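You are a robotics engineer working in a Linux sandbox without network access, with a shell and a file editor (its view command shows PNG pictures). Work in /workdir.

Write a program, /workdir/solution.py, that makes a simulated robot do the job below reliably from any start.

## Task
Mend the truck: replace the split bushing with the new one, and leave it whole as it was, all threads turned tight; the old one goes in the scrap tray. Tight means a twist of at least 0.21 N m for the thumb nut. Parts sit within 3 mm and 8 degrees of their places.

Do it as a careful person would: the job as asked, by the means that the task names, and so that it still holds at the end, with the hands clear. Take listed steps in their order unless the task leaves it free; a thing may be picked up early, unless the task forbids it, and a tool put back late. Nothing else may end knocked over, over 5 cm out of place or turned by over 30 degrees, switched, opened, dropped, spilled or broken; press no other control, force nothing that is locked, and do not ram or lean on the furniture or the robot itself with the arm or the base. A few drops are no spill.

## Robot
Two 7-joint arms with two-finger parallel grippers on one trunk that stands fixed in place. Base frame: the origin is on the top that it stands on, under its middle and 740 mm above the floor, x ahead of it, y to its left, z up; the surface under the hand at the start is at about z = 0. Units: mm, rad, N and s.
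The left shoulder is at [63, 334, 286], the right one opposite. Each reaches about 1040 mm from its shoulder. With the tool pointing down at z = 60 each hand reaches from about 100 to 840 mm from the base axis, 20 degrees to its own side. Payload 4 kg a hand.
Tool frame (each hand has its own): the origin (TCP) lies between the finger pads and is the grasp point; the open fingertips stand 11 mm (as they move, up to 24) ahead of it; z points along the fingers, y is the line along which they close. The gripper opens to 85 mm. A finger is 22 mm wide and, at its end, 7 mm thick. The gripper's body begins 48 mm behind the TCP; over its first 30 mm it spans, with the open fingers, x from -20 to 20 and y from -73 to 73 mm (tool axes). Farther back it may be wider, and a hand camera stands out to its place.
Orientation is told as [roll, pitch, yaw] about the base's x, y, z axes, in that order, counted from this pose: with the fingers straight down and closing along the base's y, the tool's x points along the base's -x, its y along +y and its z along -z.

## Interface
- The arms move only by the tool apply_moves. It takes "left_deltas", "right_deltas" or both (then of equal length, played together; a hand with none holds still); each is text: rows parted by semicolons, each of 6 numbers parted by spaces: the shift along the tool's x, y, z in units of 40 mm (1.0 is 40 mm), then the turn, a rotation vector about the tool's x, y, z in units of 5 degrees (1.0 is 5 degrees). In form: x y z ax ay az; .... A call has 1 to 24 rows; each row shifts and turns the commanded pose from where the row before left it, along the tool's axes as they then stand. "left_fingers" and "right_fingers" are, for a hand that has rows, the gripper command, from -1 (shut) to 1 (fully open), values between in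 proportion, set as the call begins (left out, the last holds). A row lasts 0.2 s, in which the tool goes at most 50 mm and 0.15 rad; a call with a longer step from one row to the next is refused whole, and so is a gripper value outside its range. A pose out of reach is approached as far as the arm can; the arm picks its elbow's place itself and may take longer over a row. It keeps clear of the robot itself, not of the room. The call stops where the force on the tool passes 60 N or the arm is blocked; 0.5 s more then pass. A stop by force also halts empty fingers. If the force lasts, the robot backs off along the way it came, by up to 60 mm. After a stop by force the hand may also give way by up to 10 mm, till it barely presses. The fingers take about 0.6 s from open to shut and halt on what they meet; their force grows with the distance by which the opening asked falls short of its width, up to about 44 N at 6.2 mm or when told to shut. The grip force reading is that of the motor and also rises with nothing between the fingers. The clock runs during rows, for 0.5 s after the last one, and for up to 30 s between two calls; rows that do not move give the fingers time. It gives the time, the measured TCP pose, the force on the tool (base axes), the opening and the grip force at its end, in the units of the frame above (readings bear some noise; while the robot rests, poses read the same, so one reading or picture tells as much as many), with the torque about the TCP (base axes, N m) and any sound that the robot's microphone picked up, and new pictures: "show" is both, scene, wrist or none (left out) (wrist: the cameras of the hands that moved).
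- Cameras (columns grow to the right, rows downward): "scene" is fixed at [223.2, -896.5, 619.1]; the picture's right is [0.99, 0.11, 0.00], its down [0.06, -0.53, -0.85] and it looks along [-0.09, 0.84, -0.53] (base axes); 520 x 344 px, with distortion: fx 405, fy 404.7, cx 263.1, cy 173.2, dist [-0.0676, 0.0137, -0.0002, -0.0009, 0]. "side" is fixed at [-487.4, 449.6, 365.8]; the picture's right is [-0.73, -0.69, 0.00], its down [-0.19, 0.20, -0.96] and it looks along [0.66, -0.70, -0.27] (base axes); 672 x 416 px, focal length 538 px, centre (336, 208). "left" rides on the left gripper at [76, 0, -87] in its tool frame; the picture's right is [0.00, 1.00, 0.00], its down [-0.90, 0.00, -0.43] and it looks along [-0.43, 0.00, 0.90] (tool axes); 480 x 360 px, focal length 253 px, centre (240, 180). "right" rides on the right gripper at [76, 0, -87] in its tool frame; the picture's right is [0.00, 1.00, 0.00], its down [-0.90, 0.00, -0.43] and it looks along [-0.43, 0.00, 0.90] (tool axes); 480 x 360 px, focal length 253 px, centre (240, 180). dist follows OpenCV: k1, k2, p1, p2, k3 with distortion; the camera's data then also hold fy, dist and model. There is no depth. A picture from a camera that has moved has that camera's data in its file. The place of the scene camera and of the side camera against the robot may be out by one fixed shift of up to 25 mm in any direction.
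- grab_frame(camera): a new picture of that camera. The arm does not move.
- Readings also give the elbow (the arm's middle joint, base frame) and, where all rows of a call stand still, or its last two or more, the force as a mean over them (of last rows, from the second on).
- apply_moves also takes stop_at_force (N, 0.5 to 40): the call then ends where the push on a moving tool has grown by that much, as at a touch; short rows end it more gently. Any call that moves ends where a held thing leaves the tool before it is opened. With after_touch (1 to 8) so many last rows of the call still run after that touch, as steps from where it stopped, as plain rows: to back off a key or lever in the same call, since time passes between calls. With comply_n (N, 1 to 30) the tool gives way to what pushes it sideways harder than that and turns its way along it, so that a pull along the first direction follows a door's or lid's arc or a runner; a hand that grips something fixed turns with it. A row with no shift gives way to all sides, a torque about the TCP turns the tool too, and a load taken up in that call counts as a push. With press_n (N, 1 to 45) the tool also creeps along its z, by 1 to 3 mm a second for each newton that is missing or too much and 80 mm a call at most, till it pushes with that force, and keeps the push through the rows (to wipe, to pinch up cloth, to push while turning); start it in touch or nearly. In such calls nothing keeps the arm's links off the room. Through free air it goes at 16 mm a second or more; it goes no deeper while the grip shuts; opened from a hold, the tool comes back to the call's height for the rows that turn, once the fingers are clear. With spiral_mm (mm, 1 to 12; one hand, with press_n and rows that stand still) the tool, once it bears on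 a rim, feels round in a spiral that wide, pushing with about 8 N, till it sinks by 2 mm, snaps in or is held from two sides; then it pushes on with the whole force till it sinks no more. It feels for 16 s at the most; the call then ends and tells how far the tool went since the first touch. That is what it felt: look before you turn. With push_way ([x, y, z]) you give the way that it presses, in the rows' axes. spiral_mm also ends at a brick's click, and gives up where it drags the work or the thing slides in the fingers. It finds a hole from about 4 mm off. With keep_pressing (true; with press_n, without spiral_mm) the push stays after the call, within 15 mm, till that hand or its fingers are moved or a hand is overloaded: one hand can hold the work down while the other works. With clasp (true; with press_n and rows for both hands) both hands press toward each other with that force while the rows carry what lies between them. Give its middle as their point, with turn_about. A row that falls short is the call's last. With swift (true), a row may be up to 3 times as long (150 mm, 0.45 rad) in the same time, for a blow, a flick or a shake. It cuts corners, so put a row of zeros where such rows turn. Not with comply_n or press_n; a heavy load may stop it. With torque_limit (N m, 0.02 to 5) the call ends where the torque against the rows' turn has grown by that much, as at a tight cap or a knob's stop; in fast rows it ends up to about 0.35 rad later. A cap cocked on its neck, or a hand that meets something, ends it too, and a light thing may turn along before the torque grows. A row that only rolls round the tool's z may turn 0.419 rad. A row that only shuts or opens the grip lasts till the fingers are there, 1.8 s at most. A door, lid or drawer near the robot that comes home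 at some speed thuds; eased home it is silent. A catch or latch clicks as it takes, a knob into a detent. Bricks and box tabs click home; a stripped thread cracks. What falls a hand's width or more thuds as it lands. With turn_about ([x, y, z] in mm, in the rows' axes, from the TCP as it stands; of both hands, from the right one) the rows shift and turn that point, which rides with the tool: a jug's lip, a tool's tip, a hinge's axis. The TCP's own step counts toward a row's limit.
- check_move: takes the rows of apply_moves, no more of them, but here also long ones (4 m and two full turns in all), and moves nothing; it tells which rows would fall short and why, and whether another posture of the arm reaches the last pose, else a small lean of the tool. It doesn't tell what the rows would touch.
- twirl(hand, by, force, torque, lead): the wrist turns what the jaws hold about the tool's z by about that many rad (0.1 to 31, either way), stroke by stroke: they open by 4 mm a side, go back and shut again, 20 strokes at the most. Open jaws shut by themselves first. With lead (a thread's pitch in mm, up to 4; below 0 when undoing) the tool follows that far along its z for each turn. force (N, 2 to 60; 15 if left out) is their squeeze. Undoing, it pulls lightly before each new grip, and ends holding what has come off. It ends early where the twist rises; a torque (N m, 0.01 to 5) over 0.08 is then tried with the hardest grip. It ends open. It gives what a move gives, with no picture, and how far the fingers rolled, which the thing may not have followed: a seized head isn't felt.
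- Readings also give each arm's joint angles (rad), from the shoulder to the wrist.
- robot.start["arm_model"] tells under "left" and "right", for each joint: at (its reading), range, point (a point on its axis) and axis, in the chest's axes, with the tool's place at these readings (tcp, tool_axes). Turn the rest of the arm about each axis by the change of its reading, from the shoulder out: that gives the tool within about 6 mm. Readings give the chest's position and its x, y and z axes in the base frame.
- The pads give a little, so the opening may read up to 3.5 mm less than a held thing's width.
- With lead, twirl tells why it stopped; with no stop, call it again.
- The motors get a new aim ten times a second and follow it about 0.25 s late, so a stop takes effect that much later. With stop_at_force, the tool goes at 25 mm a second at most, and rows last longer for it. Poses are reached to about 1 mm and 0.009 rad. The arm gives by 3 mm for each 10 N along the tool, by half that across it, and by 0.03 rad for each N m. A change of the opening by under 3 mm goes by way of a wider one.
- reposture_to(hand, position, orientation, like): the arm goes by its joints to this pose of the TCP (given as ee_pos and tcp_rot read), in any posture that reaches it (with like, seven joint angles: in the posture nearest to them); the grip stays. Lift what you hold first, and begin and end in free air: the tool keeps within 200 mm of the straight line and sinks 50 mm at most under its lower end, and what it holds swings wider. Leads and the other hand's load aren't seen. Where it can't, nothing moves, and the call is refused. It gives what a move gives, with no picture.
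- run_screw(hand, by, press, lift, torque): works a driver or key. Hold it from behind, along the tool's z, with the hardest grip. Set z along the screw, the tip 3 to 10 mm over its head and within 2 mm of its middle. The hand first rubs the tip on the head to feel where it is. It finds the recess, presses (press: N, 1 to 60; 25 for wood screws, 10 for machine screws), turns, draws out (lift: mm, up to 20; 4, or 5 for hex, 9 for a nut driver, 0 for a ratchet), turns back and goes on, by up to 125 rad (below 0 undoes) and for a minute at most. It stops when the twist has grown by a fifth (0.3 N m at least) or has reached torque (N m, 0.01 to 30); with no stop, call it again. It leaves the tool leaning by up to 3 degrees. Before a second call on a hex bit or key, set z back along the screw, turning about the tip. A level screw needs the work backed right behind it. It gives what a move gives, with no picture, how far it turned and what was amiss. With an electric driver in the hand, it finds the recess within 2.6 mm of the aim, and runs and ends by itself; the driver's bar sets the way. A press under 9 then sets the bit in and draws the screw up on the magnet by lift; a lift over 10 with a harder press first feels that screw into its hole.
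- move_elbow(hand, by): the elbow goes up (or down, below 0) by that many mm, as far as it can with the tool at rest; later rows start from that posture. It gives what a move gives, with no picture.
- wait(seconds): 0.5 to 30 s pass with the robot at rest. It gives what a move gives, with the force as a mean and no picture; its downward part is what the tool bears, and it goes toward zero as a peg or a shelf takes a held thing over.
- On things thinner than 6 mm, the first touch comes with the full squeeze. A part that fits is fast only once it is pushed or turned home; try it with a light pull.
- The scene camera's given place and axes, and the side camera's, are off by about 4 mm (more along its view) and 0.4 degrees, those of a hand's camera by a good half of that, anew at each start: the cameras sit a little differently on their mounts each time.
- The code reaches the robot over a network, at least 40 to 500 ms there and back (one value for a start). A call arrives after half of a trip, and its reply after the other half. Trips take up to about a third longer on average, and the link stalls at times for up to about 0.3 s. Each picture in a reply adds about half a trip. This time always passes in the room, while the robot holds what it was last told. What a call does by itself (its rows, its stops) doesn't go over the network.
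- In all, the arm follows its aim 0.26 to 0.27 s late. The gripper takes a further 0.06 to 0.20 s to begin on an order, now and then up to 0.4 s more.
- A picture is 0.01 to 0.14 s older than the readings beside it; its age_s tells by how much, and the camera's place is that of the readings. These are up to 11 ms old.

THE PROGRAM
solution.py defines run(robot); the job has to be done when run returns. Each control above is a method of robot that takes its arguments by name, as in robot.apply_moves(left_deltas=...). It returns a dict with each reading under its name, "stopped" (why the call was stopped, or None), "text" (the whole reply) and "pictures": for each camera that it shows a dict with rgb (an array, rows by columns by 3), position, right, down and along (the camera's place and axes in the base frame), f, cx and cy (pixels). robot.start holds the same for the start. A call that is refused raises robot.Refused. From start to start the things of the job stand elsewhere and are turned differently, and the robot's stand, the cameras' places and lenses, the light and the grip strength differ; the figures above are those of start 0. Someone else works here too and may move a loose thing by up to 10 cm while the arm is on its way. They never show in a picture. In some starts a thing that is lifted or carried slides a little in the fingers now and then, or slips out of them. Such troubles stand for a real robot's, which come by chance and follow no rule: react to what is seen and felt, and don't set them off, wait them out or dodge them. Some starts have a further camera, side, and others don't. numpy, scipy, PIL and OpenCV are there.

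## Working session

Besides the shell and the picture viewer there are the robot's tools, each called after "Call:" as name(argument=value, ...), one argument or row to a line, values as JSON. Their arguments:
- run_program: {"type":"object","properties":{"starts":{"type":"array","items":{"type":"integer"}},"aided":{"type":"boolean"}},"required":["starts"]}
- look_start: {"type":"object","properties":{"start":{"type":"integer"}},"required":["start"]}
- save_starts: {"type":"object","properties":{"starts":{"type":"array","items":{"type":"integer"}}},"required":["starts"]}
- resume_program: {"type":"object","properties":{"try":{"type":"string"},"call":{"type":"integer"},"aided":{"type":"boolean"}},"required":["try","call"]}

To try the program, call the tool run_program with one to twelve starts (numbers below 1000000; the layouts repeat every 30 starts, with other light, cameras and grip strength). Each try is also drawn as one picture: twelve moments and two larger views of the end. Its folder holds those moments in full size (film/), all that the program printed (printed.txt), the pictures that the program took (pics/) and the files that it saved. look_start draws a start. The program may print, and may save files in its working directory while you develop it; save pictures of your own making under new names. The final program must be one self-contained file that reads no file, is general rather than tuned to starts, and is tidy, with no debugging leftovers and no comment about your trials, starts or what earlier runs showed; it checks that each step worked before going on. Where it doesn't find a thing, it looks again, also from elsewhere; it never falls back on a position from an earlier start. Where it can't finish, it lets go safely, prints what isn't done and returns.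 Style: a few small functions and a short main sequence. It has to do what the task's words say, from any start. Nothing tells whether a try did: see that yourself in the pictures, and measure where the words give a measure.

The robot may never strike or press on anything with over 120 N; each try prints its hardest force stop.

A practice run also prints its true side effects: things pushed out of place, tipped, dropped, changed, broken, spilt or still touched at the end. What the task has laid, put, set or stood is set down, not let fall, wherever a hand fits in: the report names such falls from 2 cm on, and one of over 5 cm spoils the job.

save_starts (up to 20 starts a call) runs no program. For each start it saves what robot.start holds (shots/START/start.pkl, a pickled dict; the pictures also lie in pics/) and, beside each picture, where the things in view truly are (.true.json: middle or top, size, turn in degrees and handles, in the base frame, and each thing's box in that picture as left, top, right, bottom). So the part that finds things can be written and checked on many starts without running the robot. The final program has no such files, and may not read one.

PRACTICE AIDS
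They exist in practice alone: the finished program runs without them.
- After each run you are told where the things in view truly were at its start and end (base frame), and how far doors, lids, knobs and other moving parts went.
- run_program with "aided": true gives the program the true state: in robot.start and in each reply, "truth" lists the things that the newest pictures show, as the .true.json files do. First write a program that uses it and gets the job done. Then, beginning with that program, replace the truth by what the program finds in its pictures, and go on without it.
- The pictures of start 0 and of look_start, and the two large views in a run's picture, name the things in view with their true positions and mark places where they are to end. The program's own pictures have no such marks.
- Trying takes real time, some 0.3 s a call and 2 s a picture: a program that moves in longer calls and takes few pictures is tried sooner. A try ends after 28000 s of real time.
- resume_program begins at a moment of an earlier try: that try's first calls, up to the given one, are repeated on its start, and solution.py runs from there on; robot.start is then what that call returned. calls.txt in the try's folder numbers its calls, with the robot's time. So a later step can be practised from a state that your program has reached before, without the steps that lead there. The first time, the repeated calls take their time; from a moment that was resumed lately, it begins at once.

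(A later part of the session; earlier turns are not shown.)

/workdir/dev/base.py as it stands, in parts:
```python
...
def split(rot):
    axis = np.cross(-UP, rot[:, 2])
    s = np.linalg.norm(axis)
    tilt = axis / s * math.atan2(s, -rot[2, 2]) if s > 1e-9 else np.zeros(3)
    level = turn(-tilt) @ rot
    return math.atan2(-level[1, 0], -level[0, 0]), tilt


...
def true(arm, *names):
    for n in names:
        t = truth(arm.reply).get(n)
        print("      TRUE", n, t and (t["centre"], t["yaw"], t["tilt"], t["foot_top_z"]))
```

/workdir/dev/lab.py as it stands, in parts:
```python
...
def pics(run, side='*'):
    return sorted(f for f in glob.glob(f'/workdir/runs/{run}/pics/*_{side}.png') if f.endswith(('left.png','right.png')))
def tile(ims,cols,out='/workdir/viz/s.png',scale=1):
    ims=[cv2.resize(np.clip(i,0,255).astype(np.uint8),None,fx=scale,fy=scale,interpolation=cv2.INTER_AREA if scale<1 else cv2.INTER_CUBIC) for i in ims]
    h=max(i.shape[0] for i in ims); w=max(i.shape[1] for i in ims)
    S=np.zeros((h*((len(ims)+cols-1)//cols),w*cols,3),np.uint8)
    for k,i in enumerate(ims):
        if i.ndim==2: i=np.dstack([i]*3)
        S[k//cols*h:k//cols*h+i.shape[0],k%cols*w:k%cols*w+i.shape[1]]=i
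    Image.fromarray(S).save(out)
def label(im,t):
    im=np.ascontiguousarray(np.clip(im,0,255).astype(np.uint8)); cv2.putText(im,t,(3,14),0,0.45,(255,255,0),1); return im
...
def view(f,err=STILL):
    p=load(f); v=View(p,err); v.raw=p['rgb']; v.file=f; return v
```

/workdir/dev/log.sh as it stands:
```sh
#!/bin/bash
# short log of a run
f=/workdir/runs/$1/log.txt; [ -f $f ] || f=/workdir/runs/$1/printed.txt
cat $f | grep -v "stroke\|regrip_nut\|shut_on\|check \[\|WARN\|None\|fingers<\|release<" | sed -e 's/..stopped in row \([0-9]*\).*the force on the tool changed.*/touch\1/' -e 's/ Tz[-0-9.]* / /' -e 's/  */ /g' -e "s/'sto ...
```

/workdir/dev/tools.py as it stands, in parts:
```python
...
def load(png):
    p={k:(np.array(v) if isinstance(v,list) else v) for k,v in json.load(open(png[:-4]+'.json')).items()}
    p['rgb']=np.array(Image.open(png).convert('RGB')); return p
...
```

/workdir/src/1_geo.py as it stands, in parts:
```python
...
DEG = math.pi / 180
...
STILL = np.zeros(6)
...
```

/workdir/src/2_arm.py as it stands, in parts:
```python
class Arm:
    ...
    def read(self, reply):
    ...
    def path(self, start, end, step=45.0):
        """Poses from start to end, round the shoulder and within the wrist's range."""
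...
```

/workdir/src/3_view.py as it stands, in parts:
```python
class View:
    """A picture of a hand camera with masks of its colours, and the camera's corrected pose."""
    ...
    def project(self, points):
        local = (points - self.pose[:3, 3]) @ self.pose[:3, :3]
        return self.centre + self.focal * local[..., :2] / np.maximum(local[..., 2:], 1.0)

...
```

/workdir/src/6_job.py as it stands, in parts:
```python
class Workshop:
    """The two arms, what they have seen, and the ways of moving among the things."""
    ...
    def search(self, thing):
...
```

View /workdir/viz/s.png

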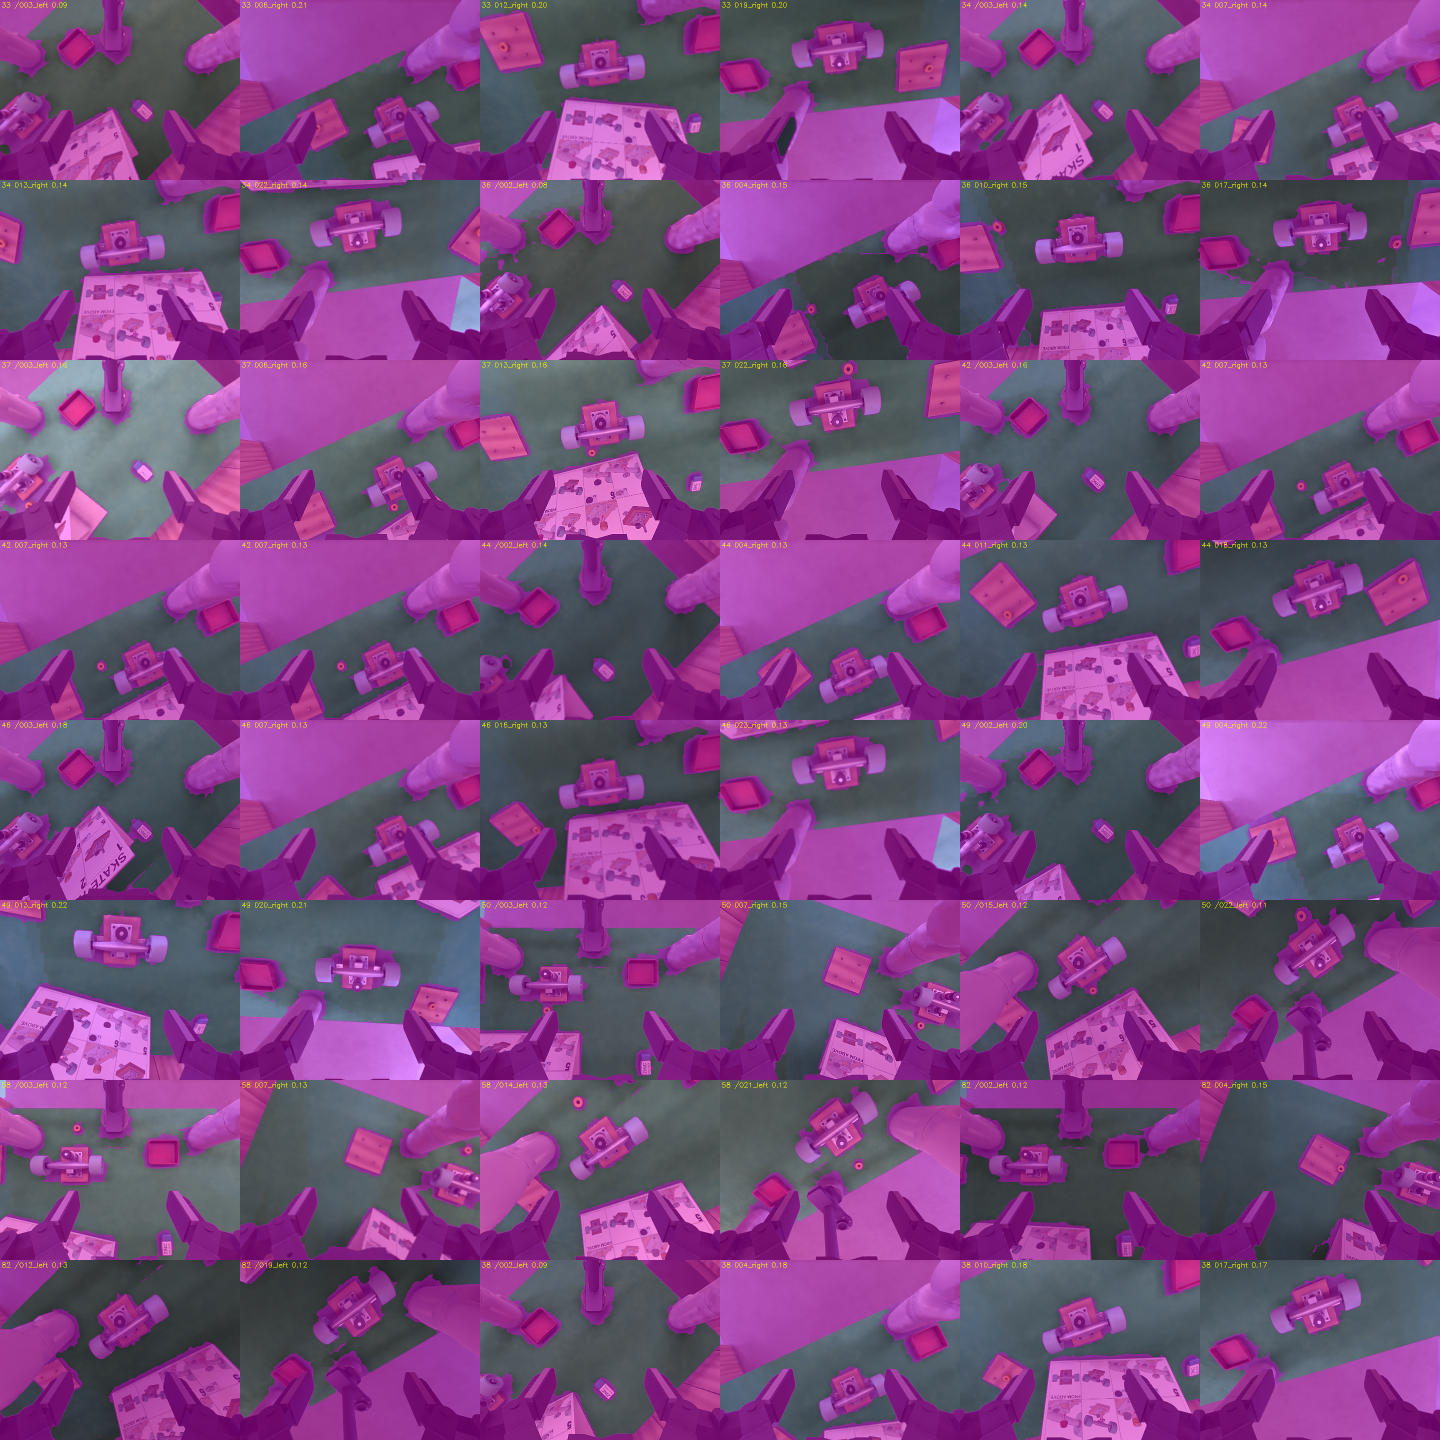

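```bash
cd /workdir && cat > dev/ds.py <<'EOF'
exec(open('/workdir/dev/lab.py').read())
import re
def records(run):
    """(file, kind, name, truth dict, last H, camera error, line) for every picture of an older run"""
    lines=open(f'/workdir/runs/{run}/printed.txt').read().split('\n')
    F=[f for f in pics(run) if '000_' not in f]
    out=[]; k=-1; H=None; err={'left':STILL,'right':STILL}; side=None; truth={}
    for l in lines:
        m=re.search(r'H\[([^\]]*)\]t([-0-9.]*)',l)
        if m: H=(np.array(m[1].split(),float),float(m[2]))
        if l.strip().startswith('look'):
            k+=1
            truth={a:(np.array(b.split(','),float),float(c),float(d)) for a,b,c,d in re.findall(r'(\w+)\[([^\]]*)\]y([-0-9]*)t([-0-9.]*)',l)}
            side='left' if F[k].endswith('left.png') else 'right'
        if l.strip().startswith('truck ['):
            a=re.findall(r'\[([^\]]*)\]',l)
            err[side]=err[side]+np.r_[np.array(a[2].split(),float),np.array(a[3].split(),float)*DEG]
        m=re.match(r'\s*(grip|find) (thumb nut|thick washer|cone bushing|split bushing|new bushing|wheel hanger)',l)
        if m: out.append(dict(file=F[k],kind=m[1],name=m[2],truth=truth,H=H,err=err[side],line=l.strip()))
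    return out
class R: start={f'{s}_{k}':v for s in('left','right') for k,v in dict(ee_pos=[400,0,300],width=85,elbow=[0,0,0],tcp_rot=[0,0,0],ft_force=[0,0,0],torque=[0,0,0],**{'joint angles':[0]*7}).items()}
W=Workshop(R)
PART={p.name:p for p in W.parts}
RUNS=sorted(os.path.basename(d) for d in glob.glob('/workdir/runs/01[68]_*'))
EOF
cat > dev/t4.py <<'EOF'
exec(open('/workdir/dev/ds.py').read())
ims=[]
for run in ('018_start37','018_start44','018_start82','018_start49'):
    rs=[r for r in records(run) if r['kind']=='grip' and r['name']!='wheel hanger']
    for r in rs[:10]:
        v=view(r['file'],r['err'])
        im=cv2.resize(v.raw[170:270,190:290].astype(np.float32)*1.3,None,fx=1.6,fy=1.6,interpolation=cv2.INTER_CUBIC)
        ims.append(label(im,f"{run[-2:]} {r['H'][0][0]:.1f} {r['H'][0][2]:.1f} t{r['H'][1]}"))
        print(run[-2:],r['file'][-13:],r['H'],r['line'][:150])
tile(ims,8)
EOF
python3 dev/t4.py | cut -c1-200
```

```text
37 128_right.png (array([-2.1,  0.1, 22.5]), 0.0) grip thumb nut 0.73 [ 2.83  0.    0.08 -0.    0.   -0.  ] slid 0.73 [ 2.83  0.    0.08 -0.    0.   -0.  ]
37 149_right.png (array([ 0.1,  0.2, 21.9]), 2.0) grip thick washer 0.73 [ 1.11  0.57  0.08 -0.   -0.01 -0.  ] slid 0.73 [ 1.11  0.57  0.08 -0.   -0.01 -0.  ]
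37 170_right.png (array([-0.1, -0.3, 21.9]), 1.0) grip cone bushing 0.88 [ 1.07  0.04 -0.03 -0.   -0.    0.  ] slid 0.88 [ 1.07  0.04 -0.03 -0.   -0.    0.  ]
37 218_right.png (array([-2. ,  0.4, 18.5]), 25.0) grip split bushing 0.84 [ 0.07  0.52  0.23  0.   -0.    0.  ] slid 0.84 [ 0.07  0.52  0.23  0.   -0.    0.  ]
37 240_right.png (array([-0. ,  0.2, 17.6]), 0.0) grip new bushing 0.83 [-0.37 -0.    0.11 -0.    0.    0.  ] slid 0.83 [-0.37 -0.    0.11 -0.    0.    0.  ]
37 306_right.png (array([-1.6,  0.5, 26.9]), 6.0) grip cone bushing 0.48 [-0.3   0.09  0.01  0.    0.    0.  ] slid 0.57 [-1.5  -0.19 -5.06  0.    0.    0.  ]
37 314_right.png (array([-1.6,  0.1, 26.8]), 4.0) grip cone bushing 0.48 [-0.3   0.01 -0.07  0.    0.    0.  ] slid 0.64 [-2.09 -0.58 -5.04 -0.   -0.01 -0.  ]
37 323_right.png (array([-0.8, -0.1, 27.4]), 3.0) grip cone bushing 0.55 [-0.08 -0.05 -0.09 -0.    0.    0.  ] slid 0.75 [-1.63 -0.55 -4.91 -0.    0.    0.  ]
37 331_right.png (array([-0.5,  0.4, 28.2]), 1.0) grip cone bushing 0.55 [-1.41 -0.24  0.01  0.   -0.    0.  ] slid 0.72 [-2.48  0.03 -5.13  0.   -0.   -0.  ]
44 120_right.png (array([-1.1,  0.1, 23. ]), 1.0) grip thumb nut 0.75 [ 1.19 -0.3   0.27 -0.   -0.01 -0.  ] slid 0.75 [ 1.19 -0.3   0.27 -0.   -0.01 -0.  ]
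44 139_right.png (array([ 1.1,  0.3, 21.8]), 2.0) grip thick washer 0.82 [ 0.3  -0.22  0.13 -0.   -0.02 -0.  ] slid 0.85 [ 1.5  -0.19 -0.47  0.   -0.14  0.  ]
44 160_right.png (array([ 0.6,  0.5, 18.1]), 2.0) grip cone bushing 0.72 [-1.62  0.12 -0.16 -0.   -0.    0.  ] slid 0.72 [-2.77  0.09  0.42 -0.    0.14  0.  ]
44 205_right.png (array([ 0.3, -0.6, 17.6]), 30.0) grip split bushing 0.91 [ 0.14 -0.11 -0.11 -0.    0.01 -0.  ] slid 0.91 [ 0.14 -0.11 -0.11 -0.    0.01 -0.  ]
44 312_right.png (array([-5.2,  0.1, 16. ]), 3.0) grip new bushing 0.40 [-0.54 -0.04 -0.09 -0.   -0.   -0.  ] slid 0.65 [ 5.18 -0.31  0.25  0.   -0.15 -0.  ]
44 368_right.png (array([-4.9,  0.4, 15.7]), 3.0) grip new bushing 0.59 [-0.77  0.21 -0.11 -0.    0.   -0.  ] slid 0.60 [ 6.35 -0.03  0.01  0.    0.   -0.  ]
44 422_right.png (array([-4.9, -0.3, 15.8]), 2.0) grip new bushing 0.53 [-0.13  0.11  0.04 -0.   -0.    0.  ] slid 0.57 [-5.68 -0.3  -4.99 -0.    0.    0.  ]
44 467_right.png (array([-5.7,  0.2, 15.9]), 3.0) grip new bushing 0.47 [-0.52  0.06  0.07  0.    0.    0.  ] slid 0.61 [-2.91 -0.22  0.33  0.    0.15 -0.  ]
44 516_right.png (array([-5.8, -0.1, 15.8]), 3.0) grip new bushing 0.50 [ 0.38  0.32  0.06  0.    0.   -0.  ] slid 0.61 [ 7.81 -0.39 -0.24 -0.   -0.15  0.  ]
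44 560_right.png (array([-5.5,  0.2, 16.4]), 3.0) grip new bushing 0.45 [-0.38 -0.06 -0.12 -0.    0.01 -0.  ] slid 0.55 [ 0.8  -0.27 -4.47  0.    0.15 -0.  ]
82 /118_left.png (array([-0.1, -0.2, 23.2]), 0.0) grip thumb nut 0.75 [-0.35 -0.01  0.15  0.   -0.01  0.  ] slid 0.75 [-0.35 -0.01  0.15  0.   -0.01  0.  ]
82 /137_left.png (array([-0. ,  0.4, 21. ]), 3.0) grip thick washer 0.74 [-0.1  -0.2  -0.24  0.    0.01  0.  ] slid 0.74 [-0.1  -0.2  -0.24  0.    0.01  0.  ]
82 /156_left.png (array([ 0.9,  0.5, 17.9]), 2.0) grip cone bushing 0.75 [-0.32  0.24 -0.21  0.    0.01 -0.  ] slid 0.75 [-0.32  0.24 -0.21  0.    0.01 -0.  ]
82 /200_left.png (array([-0. , -0.1, 16.7]), 20.0) grip split bushing 0.85 [-0.62  0.29  0.04 -0.    0.01  0.  ] slid 0.85 [-0.62  0.29  0.04 -0.    0.01  0.  ]
82 /223_left.png (array([ 2.5, -0.2, 19.1]), 1.0) grip new bushing 0.73 [-0.07  0.13  0.08 -0.    0.01  0.  ] slid 0.73 [-0.07  0.13  0.08 -0.    0.01  0.  ]
82 /269_left.png (array([-0.7,  0.2, 17.9]), 1.0) grip cone bushing 0.68 [-0.2   0.07 -0.28 -0.    0.01 -0.  ] slid 0.69 [-1.05 -0.09  0.41 -0.    0.15 -0.  ]
82 /290_left.png (array([ 0.2,  0.4, 20.9]), 0.0) grip thick washer 0.62 [ 0.04  0.26  0.03  0.   -0.    0.  ] slid 0.78 [ 5.22 -0.08 -5.37  0.   -0.15  0.  ]
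82 /311_left.png (array([ 0.3, -0.4, 22.7]), 0.0) grip thumb nut 0.69 [ 1.49  0.03 -0.08  0.    0.01  0.  ] slid 0.80 [ 6.51 -0.24 -4.35 -0.   -0.15 -0.  ]
49 124_right.png (array([ 1.7,  0.1, 23.5]), 0.0) grip thumb nut 0.77 [-2.01 -0.36 -0.04  0.   -0.01 -0.  ] slid 0.77 [-2.01 -0.36 -0.04  0.   -0.01 -0.  ]
49 147_right.png (array([-0.5, -0.3, 21.5]), 2.0) grip thick washer 0.73 [ 0.24 -0.55  0.08  0.   -0.01  0.  ] slid 0.73 [ 0.24 -0.55  0.08  0.   -0.01  0.  ]
49 155_right.png (array([-1.3,  0.6, 21. ]), 8.0) grip thick washer 0.58 [-0.89  0.13 -0.08 -0.    0.01 -0.  ] slid 0.86 [-0.4   0.31 -0.42 -0.    0.15  0.  ]
49 163_right.png (array([-1.7, -0.2, 21.1]), 1.0) grip thick washer 0.80 [ 1.84  0.06  0.22  0.   -0.01 -0.  ] slid 0.80 [ 1.84  0.06  0.22  0.   -0.01 -0.  ]
49 171_right.png (array([-1.3,  0.8, 21.3]), 0.0) grip thick washer 0.79 [-0.17  0.06  0.14  0.   -0.01 -0.  ] slid 0.79 [-0.17  0.06  0.14  0.   -0.01 -0.  ]
49 191_right.png (array([ 1.5,  0.2, 19.2]), 3.0) grip cone bushing 0.63 [-0.12  0.55  0.05 -0.   -0.01  0.  ] slid 0.73 [-1.99  0.42  0.59 -0.    0.15  0.  ]
49 199_right.png (array([ 1.5,  0.2, 19.8]), 2.0) grip cone bushing 0.68 [-0.59 -0.15 -0.03  0.    0.01  0.  ] slid 0.78 [-1.64 -0.18  0.52 -0.    0.15  0.  ]
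49 206_right.png (array([ 1.2, -0.5, 19.7]), 1.0) grip cone bushing 0.68 [-0.21 -0.92 -0.01  0.    0.01  0.  ] slid 0.79 [-1.42 -1.07  0.51  0.    0.14 -0.  ]
49 212_right.png (array([ 0.8,  0.1, 19.5]), 1.0) grip cone bushing 0.79 [-1.32  0.15  0.04 -0.   -0.   -0.  ] slid 0.79 [-1.32  0.15  0.04 -0.   -0.   -0.  ]
49 219_right.png (array([ 0.9,  0. , 19.1]), 1.0) grip cone bushing 0.73 [ 0.75 -0.1  -0.04  0.    0.   -0.  ] slid 0.76 [-0.59 -0.06  0.68  0.    0.14 -0.  ]
```

View /workdir/viz/s.png

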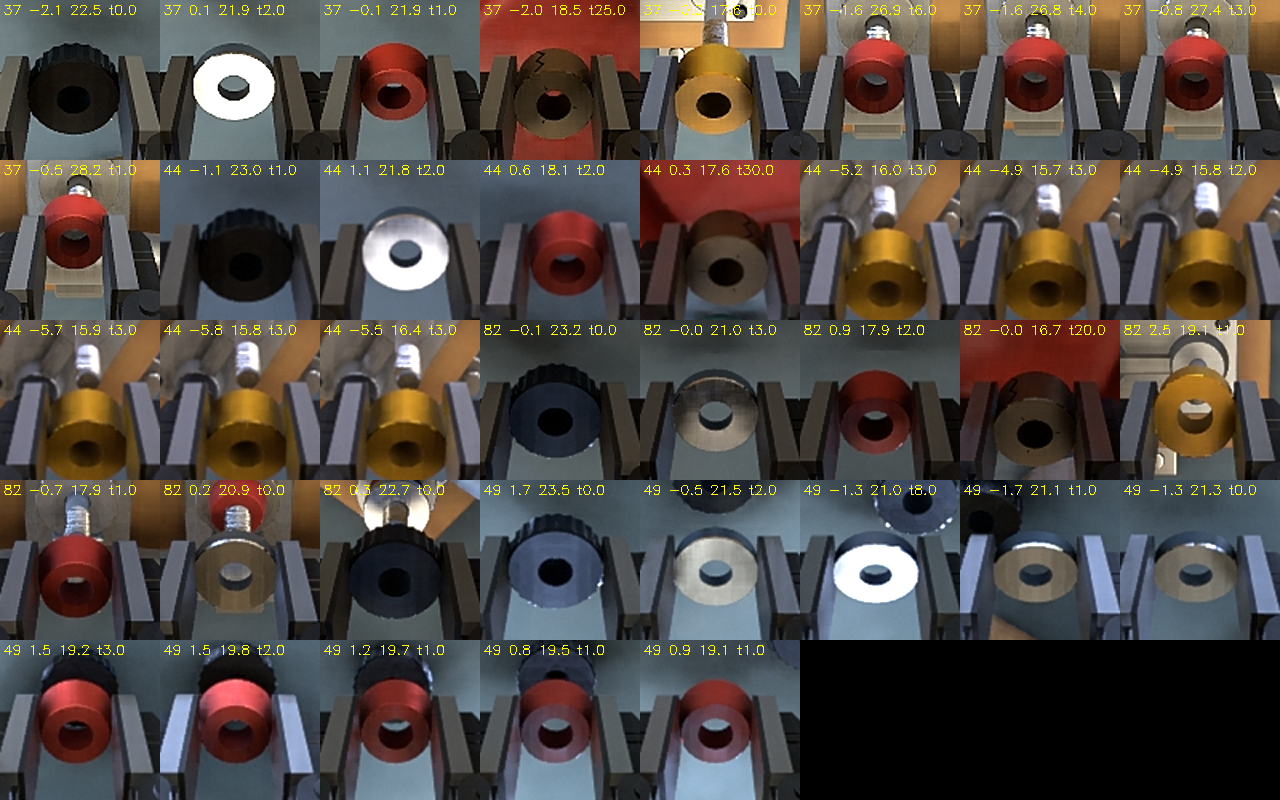

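```bash
cd /workdir && cat > dev/t5.py <<'EOF'
exec(open('/workdir/dev/ds.py').read())
KEY={'thumb nut':'nut','thick washer':'washer','cone bushing':'cone','split bushing':'split','new bushing':'new'}
ims=[]; n=0
for run in RUNS:
    for r in records(run):
        if r['kind']!='find' or r['name'] not in KEY: continue
        m=re.match(r'find [a-z ]*: ([0-9.]*) (None|\[([^\]]*)\]) ?(\[[^\]]*\])? (.*)',r['line'])
        sup=float(m[1]); pos=None if m[2]=='None' else np.array(m[3].split(),float); sc=m[5]
        t=r['truth'].get(KEY[r['name']])
        if t is None:
            if pos is not None: print('FALSE(not in view)',run,r['file'][-13:],r['line'])
            continue
        p=load(r['file']); v=View(p,r['err']); v.raw=p['rgb']
        px=v.project(t[0]); dist=norm(t[0]-v.pose[:3,3])
        e=None if pos is None else norm(pos[:2]-t[0][:2])
        if e is None or e>4:
            inview=(px>15).all() and (px<[465,345]).all()
            print('MISS' if e is None else 'WRONG',run,r['file'][-13:],r['name'],t,px.round(),round(dist),sup,sc,None if e is None else round(e))
            if inview and dist<300:
                c=np.clip(px.astype(int),50,[430,310])
                ims.append(label(cv2.resize(v.raw[c[1]-50:c[1]+50,c[0]-50:c[0]+50].astype(np.float32)*1.5,None,fx=1.6,fy=1.6),f"{run[-2:]} {r['file'][-13:-10]} {r['name'][:7]}"))
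tile(ims,8)
EOF
python3 dev/t5.py | cut -c1-170 | awk '!/new bushing/ || /FALSE|WRONG/' | head -70
```

```text
MISS 016_start31 /119_left.png thumb nut (array([  19., -182.,    8.]), 138.0, 0.0) [238. 172.] 187 0.0 0.27 None
WRONG 016_start53 361_right.png split bushing (array([  94., -214.,   12.]), -70.0, 0.0) [240. 171.] 202 0.82 [0.95] 4
WRONG 016_start82 /023_left.png new bushing (array([ 211., -436.,   18.]), 8.0, 0.0) [359. 219.] 521 0.58 [0.37] 324
WRONG 016_start82 /023_left.png new bushing (array([ 211., -436.,   18.]), 8.0, 0.0) [359. 219.] 521 0.42 [0.32] 249
WRONG 016_start82 /023_left.png new bushing (array([ 211., -436.,   18.]), 8.0, 0.0) [359. 219.] 521 0.53 [0.3] 796
WRONG 016_start82 /023_left.png new bushing (array([ 211., -436.,   18.]), 8.0, 0.0) [359. 219.] 521 0.98 [0.9] 8
WRONG 018_start33 038_right.png new bushing (array([ 422., -604.,   18.]), 107.0, 0.0) [-77. 115.] 364 0.44 [0.41, 0.34] 272
WRONG 018_start33 038_right.png new bushing (array([ 422., -604.,   18.]), 107.0, 0.0) [-77. 115.] 364 0.88 [0.86] 9
WRONG 018_start33 038_right.png new bushing (array([ 422., -604.,   18.]), 107.0, 0.0) [-77. 115.] 364 0.85 [0.9] 9
WRONG 018_start33 038_right.png new bushing (array([ 422., -604.,   18.]), 107.0, 0.0) [-77. 115.] 364 0.93 [0.86] 10
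WRONG 018_start33 038_right.png new bushing (array([ 422., -604.,   18.]), 107.0, 0.0) [-77. 115.] 364 0.87 [0.81] 15
WRONG 018_start33 038_right.png new bushing (array([ 422., -604.,   18.]), 107.0, 0.0) [-77. 115.] 364 0.42 [0.31] 334
WRONG 018_start34 040_right.png new bushing (array([ 507., -648.,   18.]), 177.0, 0.0) [-142.  160.] 444 0.97 [0.33, 0.37, 0.33] 6
WRONG 018_start34 040_right.png new bushing (array([ 507., -648.,   18.]), 177.0, 0.0) [-142.  160.] 444 0.45 [0.31] 747
WRONG 018_start34 040_right.png new bushing (array([ 507., -648.,   18.]), 177.0, 0.0) [-142.  160.] 444 0.57 [0.41] 11
WRONG 018_start34 040_right.png new bushing (array([ 507., -648.,   18.]), 177.0, 0.0) [-142.  160.] 444 0.98 [0.77] 11
WRONG 018_start34 040_right.png new bushing (array([ 507., -648.,   18.]), 177.0, 0.0) [-142.  160.] 444 0.39 [0.3] 416
WRONG 018_start36 122_right.png thumb nut (array([ 260., -500.,    8.]), 176.0, 0.0) [238. 170.] 178 0.42 [0.31] 9
WRONG 018_start36 177_right.png cone bushing (array([ 276., -360.,   68.]), -44.0, 3.0) [238. 149.] 223 0.57 [0.31] 23
MISS 018_start36 183_right.png cone bushing (array([ 276., -360.,   68.]), -44.0, 3.0) [201. 171.] 113 0.0 0.2 None
MISS 018_start36 187_right.png cone bushing (array([ 276., -360.,   68.]), -44.0, 3.0) [233. 124.] 218 0.0 0.29 None
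WRONG 018_start36 190_right.png cone bushing (array([ 276., -360.,   68.]), -44.0, 3.0) [213. 152.] 226 0.57 [0.37] 18
MISS 018_start36 195_right.png cone bushing (array([ 276., -360.,   68.]), -44.0, 3.0) [226. 208.] 120 0.0 0.23 None
MISS 018_start36 200_right.png cone bushing (array([ 276., -360.,   68.]), -44.0, 3.0) [258. 154.] 226 0.0 0.27 None
WRONG 018_start36 203_right.png cone bushing (array([ 276., -360.,   68.]), -44.0, 3.0) [244. 127.] 218 0.56 [0.36] 308
MISS 018_start36 210_right.png cone bushing (array([ 276., -360.,   68.]), -44.0, 3.0) [346. 358.] 426 0.0 0.28 None
MISS 018_start36 214_right.png cone bushing (array([ 276., -360.,   68.]), -44.0, 3.0) [-224.   60.] 408 0.0 0.28 None
MISS 018_start36 217_right.png cone bushing (array([ 276., -360.,   68.]), -44.0, 3.0) [192. 376.] 473 0.0 0.27 None
WRONG 018_start36 223_right.png cone bushing (array([ 276., -360.,   68.]), -44.0, 3.0) [587. 215.] 430 0.55 [0.35] 380
WRONG 018_start36 229_right.png cone bushing (array([ 276., -360.,   68.]), -44.0, 3.0) [-665.  115.] 393 0.41 [0.31] 376
MISS 018_start36 234_right.png cone bushing (array([ 276., -360.,   68.]), -44.0, 3.0) [165. 383.] 496 0.0 0.3 None
MISS 018_start36 239_right.png cone bushing (array([ 276., -360.,   68.]), -44.0, 3.0) [  653. -1196.] 377 0.0 0.28 None
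WRONG 018_start36 242_right.png cone bushing (array([ 276., -360.,   68.]), -44.0, 3.0) [ 388. -397.] 463 0.37 [0.32] 287
WRONG 018_start36 245_right.png cone bushing (array([ 276., -360.,   68.]), -44.0, 3.0) [477. 188.] 530 0.64 [0.33, 0.35] 373
MISS 018_start36 251_right.png cone bushing (array([ 276., -360.,   68.]), -44.0, 3.0) [-896.  -87.] 377 0.0 0.26 None
WRONG 018_start36 256_right.png cone bushing (array([ 276., -360.,   68.]), -44.0, 3.0) [-248.   57.] 423 0.54 [0.33] 377
WRONG 018_start36 261_right.png cone bushing (array([ 276., -360.,   68.]), -44.0, 3.0) [-679.   98.] 390 0.53 [0.31, 0.33] 313
WRONG 018_start36 268_right.png cone bushing (array([ 276., -360.,   68.]), -44.0, 3.0) [-449.  287.] 331 0.59 [0.32] 294
WRONG 018_start38 036_right.png new bushing (array([ 671., -582.,   18.]), -107.0, 0.0) [ 30. 314.] 468 0.98 [0.87] 9
WRONG 018_start38 036_right.png new bushing (array([ 671., -582.,   18.]), -107.0, 0.0) [ 30. 314.] 468 0.52 [0.3] 622
WRONG 018_start44 038_right.png new bushing (array([ 501., -612.,   18.]), -57.0, 0.0) [-45. 103.] 334 0.98 [0.89] 8
WRONG 018_start44 038_right.png new bushing (array([ 501., -612.,   18.]), -57.0, 0.0) [-45. 103.] 334 0.44 [0.32] 647
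WRONG 018_start44 038_right.png new bushing (array([ 501., -612.,   18.]), -57.0, 0.0) [-45. 103.] 334 0.97 [0.9] 5
WRONG 018_start44 038_right.png new bushing (array([ 501., -612.,   18.]), -57.0, 0.0) [-45. 103.] 334 0.92 [0.85] 9
WRONG 018_start44 038_right.png new bushing (array([ 501., -612.,   18.]), -57.0, 0.0) [-45. 103.] 334 0.94 [0.84] 14
WRONG 018_start46 043_right.png new bushing (array([ 569., -433.,   18.]), -15.0, 0.0) [ 55. 290.] 422 0.89 [0.77] 7
WRONG 018_start46 043_right.png new bushing (array([ 569., -433.,   18.]), -15.0, 0.0) [ 55. 290.] 422 0.43 [0.31] 579
WRONG 018_start49 039_right.png new bushing (array([ 407., -621.,   18.]), -113.0, 0.0) [-109.   82.] 367 0.95 [0.87] 7
WRONG 018_start49 039_right.png new bushing (array([ 407., -621.,   18.]), -113.0, 0.0) [-109.   82.] 367 0.55 [0.35] 12
WRONG 018_start49 039_right.png new bushing (array([ 407., -621.,   18.]), -113.0, 0.0) [-109.   82.] 367 0.99 [0.86] 10
MISS 018_start49 128_right.png thumb nut (array([ 280., -499.,    8.]), 177.0, 0.0) [237. 175.] 182 0.0 0.28 None
WRONG 018_start49 133_right.png thumb nut (array([ 280., -499.,    8.]), 177.0, 0.0) [239. 134.] 287 0.73 [0.44, 0.33] 126
WRONG 018_start49 448_right.png thumb nut (array([ 281., -499.,    8.]), 177.0, 0.0) [405.  62.] 192 0.42 [0.44] 9
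WRONG 018_start49 452_right.png thumb nut (array([ 281., -499.,    8.]), 177.0, 0.0) [168.  21.] 286 0.59 [0.46, 0.41, 0.33] 166
WRONG 018_start49 458_right.png thumb nut (array([ 281., -499.,    8.]), 177.0, 0.0) [513.  37.] 211 0.62 [0.36, 0.33] 304
WRONG 018_start49 465_right.png thumb nut (array([ 281., -499.,    8.]), 177.0, 0.0) [313. 306.] 445 0.53 [0.31] 186
WRONG 018_start50 /128_left.png thumb nut (array([  19., -180.,    8.]), 139.0, 0.0) [240. 175.] 188 0.44 [0.35] 8
MISS 018_start58 /161_left.png cone bushing (array([-1064.,  -479.,  -728.]), 26.0, 104.0) [178. 292.] 1420 0.0 0.02 None
MISS 018_start58 /165_left.png cone bushing (array([-1057.,  -547.,  -729.]), 100.0, 99.0) [184. 276.] 1505 0.0 0.06 None
MISS 018_start58 /170_left.png cone bushing (array([-1057.,  -547.,  -729.]), 100.0, 99.0) [188. 259.] 1596 0.0 0.16 None
WRONG 018_start58 /173_left.png cone bushing (array([-1057.,  -547.,  -729.]), 100.0, 99.0) [448. 149.] 1564 0.59 [0.43] 1381
WRONG 018_start82 /041_left.png new bushing (array([ 211., -436.,   18.]), 8.0, 0.0) [ 93. 312.] 422 0.57 [0.39, 0.33] 323
WRONG 018_start82 /041_left.png new bushing (array([ 211., -436.,   18.]), 8.0, 0.0) [ 93. 312.] 422 0.38 [0.3] 324
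WRONG 018_start82 /041_left.png new bushing (array([ 211., -436.,   18.]), 8.0, 0.0) [ 93. 312.] 422 0.37 [0.3] 326
WRONG 018_start82 /041_left.png new bushing (array([ 211., -436.,   18.]), 8.0, 0.0) [ 93. 312.] 422 0.99 [0.84] 8
WRONG 018_start82 /041_left.png new bushing (array([ 211., -436.,   18.]), 8.0, 0.0) [ 93. 312.] 422 0.46 [0.34] 16
WRONG 018_start82 /041_left.png new bushing (array([ 211., -436.,   18.]), 8.0, 0.0) [ 93. 312.] 422 0.5 [0.32, 0.31] 327
```

View /workdir/viz/s.png

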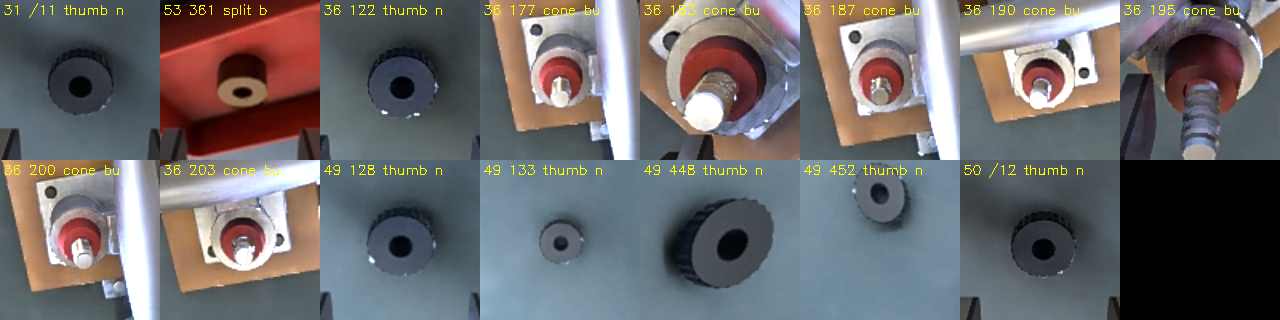

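```bash
cd /workdir && for s in 37 49; do echo "== $s"; dev/log.sh 018_start$s | awk '/== mount the wheel hanger/{f=1} /== mount the cone/{f=0} f' | grep "thread\|does not\|grip " | cut -c1-170 | head -34; done
```

```text
== 37
 grip wheel hanger 0.75 [ 0.18 -0.44 0.94 0. -0.01 0. ] slid 0.78 [-0.43 -0.35 2.88 0. 0.05 -0. ]
 437.4 thread<mount r 4 [ 317.4 -319.6 106.7] e[ 0.3 -0.1 1. ] y45.0 t12.9 F[-1. 0.1 -4.4] w23.5 H[34.4 0. 4.5]t1 
 438.7 thread<mount r 2 [ 317.8 -319.8 106.4] e[ 0.7 -0.3 0.7] y45.0 t12.9 F[ 0. 0. -4.6] w23.5 H[34.4 0.5 5.2]t1 
 440.0 thread<mount r 2 [ 317.9 -319.7 106.5] e[ 0.8 -0.2 0.8] y45.0 t12.9 F[ 0.2 0.3 -4.7] w23.5 H[33.8 -0.3 5.2]t1 
 442.5 feel<thread r 8 [ 317.3 -319.7 98.1] e[-0. -0.1 0.2] y45.0 t12.9 F[ 0. -0.1 -3.7] w23.5 H[34.1 0. 4.8]t1 
 444.7 feel<thread r 20 [ 317.8 -320.1 89.3] e[ 0.5 -0.5 28.3] y44.9 t12.8 F[-0.1 0.4 -4.3] w23.5 H[34.9 -0.1 5.1]t1 touch7
 447.0 feel<thread r 16 [ 318. -319.9 80.1] e[ 0.2 0.2 18.9] y45.0 t12.9 F[-1. 0.6 -4.7] w23.5 H[33.8 -0. 4.8]t1 touch7
 448.6 feel<thread r 11 [ 317.8 -320.2 75.9] e[-0.2 -0.3 14.8] y45.0 t12.9 F[ 0. 0.5 -4.4] w23.5 H[34.2 0.7 4.6]t1 touch4
 451.1 thread<mount r 8 [ 317.2 -320.3 117.5] e[ 0.1 -0.8 0.8] y45.0 t12.9 F[-0.7 0. -4.6] w23.5 H[34.3 -0.3 5.3]t1 
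the wheel hanger does not go down the kingpin
 grip wheel hanger 0.72 [-0.25 -0.19 -0.83 0. -0. 0. ] slid 0.79 [-0.86 -0.13 1.16 -0. 0.06 0. ]
 453.9 thread<mount r 4 [ 317. -319.7 105.3] e[-0.2 -0.5 -1. ] y45.0 t12.9 F[ 0.8 -0.5 -4. ] w23.5 H[33.9 -0.2 5. ]t1 
 455.2 thread<mount r 2 [ 316.9 -318.5 106.2] e[-0.3 0.7 -0.1] y45.0 t13.3 F[-0.3 0.4 -4. ] w23.5 H[34.6 0.3 5.3]t1 
 456.5 thread<mount r 2 [ 317.5 -318.3 105.8] e[ 0.3 0.9 -0.5] y45.0 t13.3 F[ 0.7 0. -4.1] w23.5 H[34.6 -0.1 4.9]t1 
 458.9 feel<thread r 8 [ 317.7 -318. 98.5] e[0.4 1. 0.3] y45.0 t13.1 F[-0.1 0.2 -5.2] w23.5 H[34.8 -0.2 5.5]t1 
 462.8 feel<thread r 20 [ 317. -319.5 72. ] e[-0.4 -0.8 10.5] y45.0 t13.1 F[ 0.6 1. -3.6] w23.5 H[34.1 -0.3 4.9]t1 touch15
 465.1 feel<thread r 7 [ 317. -319.4 63.9] e[0. 0.1 2.2] y45.0 t13.1 F[ 0.3 -0.4 -3.9] w23.5 H[34.2 -0.4 4.8]t1 touch7
== 49
 grip wheel hanger 0.67 [-0.84 0.75 1.58 0. 0.03 0. ] slid 0.71 [-0.86 0.8 1.66 0. 0.03 0. ]
 460.4 thread<mount r 4 [ 318.6 -318.7 107.6] e[ 0.7 -0.3 0.5] y45.1 t10.8 F[-0.8 -0.3 -4.3] w23.7 H[35.1 -0.4 4.3]t2 
 461.5 thread<mount r 2 [ 318.9 -318.7 107.7] e[ 1. -0.3 0.6] y45.1 t10.8 F[ 0.2 0.5 -3.5] w23.7 H[35.3 -0.2 4.4]t2 
 462.5 thread<mount r 2 [ 317.9 -317.4 106.4] e[-0. 1. -0.7] y45.1 t10.8 F[-0.1 -0.6 -4.8] w23.7 H[35.6 -0.4 4.2]t2 
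 464.8 feel<thread r 8 [ 318.5 -318. 100. ] e[0.6 0.1 1.1] y45.1 t10.8 F[-0.5 0.3 -4.3] w23.7 H[35.4 0.4 4.7]t2 
 468.1 feel<thread r 20 [ 318.6 -318.2 77.4] e[ 0.5 -0.1 15.9] y45.1 t10.8 F[-1.5 -0.4 -3.9] w23.7 H[34.6 -0.1 5. ]t2 touch14
 469.8 feel<thread r 9 [ 318.9 -318.5 72.2] e[ 0.3 -0.3 9.9] y45.0 t10.9 F[-2.7 -1.2 -3.3] w23.7 H[35.5 -0.4 4. ]t2 touch5
 471.1 feel<thread r 6 [ 318.2 -318.8 70.2] e[-0.7 -0.3 7.9] y45.1 t11.1 F[-2.1 -2.7 -5.8] w23.7 H[35.5 0. 4.1]t2 touch3
 473.6 thread<mount r 9 [ 318.1 -316. 119.2] e[0.2 2.4 1.1] y44.9 t10.4 F[-0.9 0.4 -4.6] w23.7 H[35.2 0. 4.6]t2 
the wheel hanger does not go down the kingpin
 grip wheel hanger 0.76 [ 0. -0.24 -0.64 0. -0.01 -0. ] slid 0.76 [ 0. -0.24 -0.64 0. -0.01 -0. ]
 475.6 thread<mount r 4 [ 317.9 -317.5 108.6] e[0.1 0.7 1.3] y45.4 t10.9 F[-1. 0.1 -5.1] w23.7 H[35.4 -0.2 4.4]t2 
 476.6 thread<mount r 2 [ 317.9 -317.5 108.5] e[0.1 0.7 1.2] y45.4 t10.9 F[-0.5 -0.9 -4.4] w23.7 H[35.5 -0.2 4.3]t2 
 477.7 thread<mount r 2 [ 317.9 -317.6 108. ] e[0.1 0.6 0.7] y44.9 t10.7 F[-0.3 -0.5 -4.6] w23.7 H[34.6 0.3 4.5]t2 
 479.9 feel<thread r 8 [ 318.4 -318.8 99.7] e[ 0.6 -0.8 0.2] y44.9 t10.7 F[-0.3 0.3 -3.7] w23.7 H[35.6 0.1 4.4]t2 
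 484.4 feel<thread r 20 [ 317.8 -318.7 65.6] e[-0.2 -0.5 2.7] y44.9 t10.8 F[ 0. -0.2 -4.4] w23.7 H[35.2 -0.4 4.3]t2 touch19
```

```bash
cd /workdir && for s in 82 50 36 37; do echo "== $s"; dev/log.sh 018_start$s | grep -B3 -A2 "slipped" | cut -c1-210 | head -8; done; grep -h -i "moved\|someone\|slid\|slip" runs/018_start*/calls.txt | head
```

```text
== 82
== 50
 514.1 pick<take l 3 [ 19.4 -181.2 65.5] e[ 0.6 -0.4 0.6] y-180.0 t0.2 F[-0.4 0.1 0.5] w44.6 
 517.0 feel<pick l 10 [ 17.5 -181.4 31.2] e[-1.3 -0.6 0.3] y-179.9 t0.2 F[ 0.6 0.2 -0.8] w44.6 
 521.0 pick<take l 6 [ 17.8 -182.4 57. ] e[-0.6 -1.4 1. ] y-180.0 t0.1 F[ 0.3 -0.6 -0.1] w15.3 H[ 3.1 9.6 45. ]t45 
the thumb nut has slipped out of the fingers
 522.4 travel<orbit l 5 [ 17.2 -183.9 58.8] e[ -1. -2.5 -141.2] y180.0 t0.3 F[-0.5 -0.5 2.3] w0.0 ['stopped in row 1 (left hand): the held thing left the tool; the commanded pose is now the measured o
 524.2 travel<orbit l 5 [ 20.2 -181.2 198.9] e[ 2. 0.2 -1.1] y-179.9 t0.3 F[-0.5 -0.6 0.8] w0.0 
== 36
 200.7 pick<take r 3 [ 279.3 -357.2 121.1] e[-0.1 0. 0.3] y-134.9 t5.2 F[-0.4 0.5 -0.6] w39.5 
 203.3 feel<pick r 10 [ 276.5 -359.3 88.1] e[-0.8 0. 1.1] y-134.9 t5.2 F[0.3 0.8 0.1] w39.5 
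 206.5 pick<take r 9 [ 277.2 -359.2 103.9] e[ 0.2 0.1 -29. ] y-134.8 t4.7 F[ 0.3 -0.2 0.9] w9.7 H[ 1.5 -0.2 35.9]t3 [, 'stopped in row 8 (right hand): the force on the tool passed its limit at 65 N (t
the cone bushing has slipped out of the fingers
 207.6 travel<orbit r 4 [ 277.1 -359.3 105.8] e[ -0.1 -0.1 -94.2] y-134.9 t4.5 F[-0.1 0.1 -5.5] w9.7 [, 'stopped in row 3 (right hand): the force on the tool passed its limit at 73 N (the readings are
 208.5 travel<orbit r 4 [ 277.2 -359.4 107.1] e[ 0. -0.2 -92.9] y-135.0 t4.3 F[ 0.5 1.3 -2.8] w9.7 [, 'stopped in row 2 (right hand): the force on the tool passed its limit at 70 N (the readings are f
== 37
 545.3 feel<thread r 17 [ 277.5 -359.9 95.9] e[-0.4 -0.6 11. ] y45.6 t4.7 F[-3. 0.6 2.2] w19.9 H[-0.5 0.2 28. ]t1 touch12
 546.6 feel<thread r 7 [ 277.6 -359.7 96.2] e[ 0.1 0.2 11.4] y45.6 t4.7 F[-3.1 1.9 2.7] w19.5 H[-0.3 0.1 28.3]t2 touch2
 547.9 feel<thread r 7 [ 277.2 -359.2 97.9] e[-0.4 0.5 13.1] y45.5 t4.6 F[-2.9 1.5 0.8] w9.7 H[-1. 0.2 29.9]t3 touch2
the cone bushing has slipped out of the fingers
 549.4 travel<orbit r 4 [ 277.3 -359.1 99. ] e[ 0.1 0.1 -101. ] y45.6 t4.7 F[-0.4 0.7 -1.1] w9.7 [, 'stopped in row 2 (right hand): the force on the tool passed its limit at 68 N (the readings are fro
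 550.6 travel<orbit r 4 [ 277.2 -359.3 100.8] e[ 0. -0.1 -99.2] y45.7 t4.7 F[-0.3 0.9 1.6] w9.7 [, 'stopped in row 2 (right hand): the force on the tool passed its limit at 76 N (the readings are from
```

```bash
cd /workdir && cat > dev/t6.py <<'EOF'
exec(open('/workdir/dev/ds.py').read())
# things that jumped between looks, and the costs of the chosen options
for run in RUNS:
    T=open(f'/workdir/runs/{run}/printed.txt').read()
    last={}; step=''
    for l in T.split('\n'):
        if l.startswith('=='): step=l
        if l.strip().startswith('look'):
            for a,b,c,d in re.findall(r'(\w+)\[([^\]]*)\]y([-0-9]*)t([-0-9.]*)',l):
                p=np.array(b.split(','),float)
                if a in last and norm(p-last[a])>8 and abs(p[2]-last[a][2])<3 and p[2]<25: print(run,step,a,last[a],p)
                last[a]=p
    print(run,[int(x) for x in re.findall(r'cost (\d+)',T)][:30])
import pickle
for s in range(30):
    t=json.load(open(glob.glob(f'/workdir/shots/{s}/pics/*scene.true.json')[0]))
    t=t if isinstance(t,list) else t.get('things',t)
    d={x['name']:x for x in t}
    print(s,{k[:7]:np.round(d[k]['centre']).astype(int).tolist() for k in ('new bushing','leaflet','peg board') if k in d})
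EOF
python3 dev/t6.py 2>&1 | cut -c1-190
```

```text
016_start31 [52, 29, 203, 69, 259, 71, 382, 59, 272, 64, 176, 551, 182, 1689, 107, 556, 88, 560, 530, 530, 101, 612]
016_start36 []
016_start53 [47, 47, 180, 57, 90, 58, 73, 57, 386, 391, 59, 314, 56, 159, 83, 121, 651, 159, 1441, 83, 636, 63, 612, 69, 633]
016_start82 [52, 24, 369, 368, 368, 368]
018_start33 [47, 46, 21, 45, 15, 62, 67, 37, 47, 325, 325, 325, 325, 325]
018_start34 [36, 59, 27, 64, 10, 69, 226, 37, 16, 150]
018_start36 [39, 29, 21, 45, 17, 134, 87, 69, 58, 216, 50, 112]
018_start37 [37, 43, 21, 46, 16, 65, 119, 38, 14, 79, 51, 6, 48, 25, 20, 10, 2, 1, 1, 1]
018_start38 [44, 26, 3, 47, 0, 60, 39, 44, 0, 85, 241, 1, 33, 6, 8, 7, 0, 0, 1, 3]
018_start42 []
018_start44 [55, 46, 5, 48, 0, 65, 25, 55, 0, 86, 50, 0, 0, 0, 0, 0, 0, 55]
018_start46 [41, 58, 21, 69, 16, 70, 40, 47, 16, 90, 77, 1, 30, 6, 28, 2, 11, 12, 0, 18]
018_start49 [43, 29, 21, 29, 34, 38, 42, 17, 29, 32, 37, 32, 38, 43, 42, 11, 87, 106, 34, 1, 35, 0, 0, 28, 2, 12, 11, 135, 130, 130]
018_start50 [56, 25, 3, 43, 1, 50, 42, 55, 1, 75, 7, 1, 30, 6, 1, 14, 1, 1, 1, 13, 10]
018_start58 == take off the cone bushing cone [-1064.  -479.  -728.] [-1057.  -547.  -729.]
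018_start58 [41, 45, 4, 47, 3, 55]
018_start82 [41, 24, 3, 45, 1, 45, 38, 40, 1, 83, 92, 0, 32, 0, 1, 1, 5, 5, 1, 14]
0 {'new bus': [31, -220, 8], 'leaflet': [478, -199, 133], 'peg boa': [160, -500, 11]}
1 {'new bus': [257, -289, 8], 'leaflet': [462, -243, 133], 'peg boa': [160, -500, 11]}
2 {'new bus': [290, -262, 8], 'leaflet': [475, -262, 133], 'peg boa': [160, -500, 11]}
3 {'new bus': [422, -604, 18], 'leaflet': [453, -138, 133], 'peg boa': [407, -597, 11]}
4 {'new bus': [507, -648, 18], 'leaflet': [411, -156, 133], 'peg boa': [506, -682, 11]}
5 {'new bus': [398, -257, 8], 'leaflet': [523, -157, 133], 'peg boa': [537, -594, 11]}
6 {'new bus': [412, -555, 8], 'leaflet': [538, -54, 133], 'peg boa': [537, -594, 11]}
7 {'new bus': [393, -313, 8], 'leaflet': [528, -229, 133], 'peg boa': [537, -594, 11]}
8 {'new bus': [671, -582, 18], 'leaflet': [529, -226, 133], 'peg boa': [675, -584, 11]}
9 {'new bus': [404, -565, 8], 'leaflet': [589, -226, 133], 'peg boa': [537, -594, 11]}
10 {'new bus': [451, -450, 8], 'leaflet': [455, -149, 133], 'peg boa': [537, -594, 11]}
11 {'new bus': [466, -375, 8], 'leaflet': [401, -113, 133], 'peg boa': [537, -594, 11]}
12 {'new bus': [390, -525, 8], 'leaflet': [524, -280, 133], 'peg boa': [573, -629, 11]}
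13 {'new bus': [402, -551, 8], 'leaflet': [541, -155, 133], 'peg boa': [537, -594, 11]}
14 {'new bus': [501, -612, 18], 'leaflet': [559, -229, 133], 'peg boa': [460, -643, 11]}
15 {'new bus': [445, -431, 8], 'leaflet': [445, -123, 133], 'peg boa': [537, -594, 11]}
16 {'new bus': [569, -433, 18], 'leaflet': [389, -139, 133], 'peg boa': [611, -499, 11]}
17 {'new bus': [437, -526, 8], 'leaflet': [512, -123, 133], 'peg boa': [537, -594, 11]}
18 {'new bus': [434, -452, 8], 'leaflet': [464, -140, 133], 'peg boa': [537, -594, 11]}
19 {'new bus': [407, -621, 18], 'leaflet': [578, -190, 133], 'peg boa': [407, -631, 11]}
20 {'new bus': [263, -175, 8], 'leaflet': [445, -265, 133], 'peg boa': [160, -500, 11]}
21 {'new bus': [190, -355, 8], 'leaflet': [466, -223, 133], 'peg boa': [160, -500, 11]}
22 {'new bus': [211, -436, 18], 'leaflet': [489, -159, 133], 'peg boa': [196, -502, 11]}
23 {'new bus': [379, -547, 8], 'leaflet': [600, -295, 133], 'peg boa': [608, -665, 11]}
24 {'new bus': [356, -525, 8], 'leaflet': [555, -175, 133], 'peg boa': [537, -594, 11]}
25 {'new bus': [435, -553, 8], 'leaflet': [510, -138, 133], 'peg boa': [573, -629, 11]}
26 {'new bus': [490, -725, 8], 'leaflet': [529, -225, 133], 'peg boa': [573, -629, 11]}
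27 {'new bus': [460, -322, 8], 'leaflet': [489, -108, 133], 'peg boa': [537, -594, 11]}
28 {'new bus': [26, -144, 8], 'leaflet': [500, -224, 133], 'peg boa': [160, -500, 11]}
29 {'new bus': [365, -525, 8], 'leaflet': [383, -123, 133], 'peg boa': [537, -594, 11]}
```

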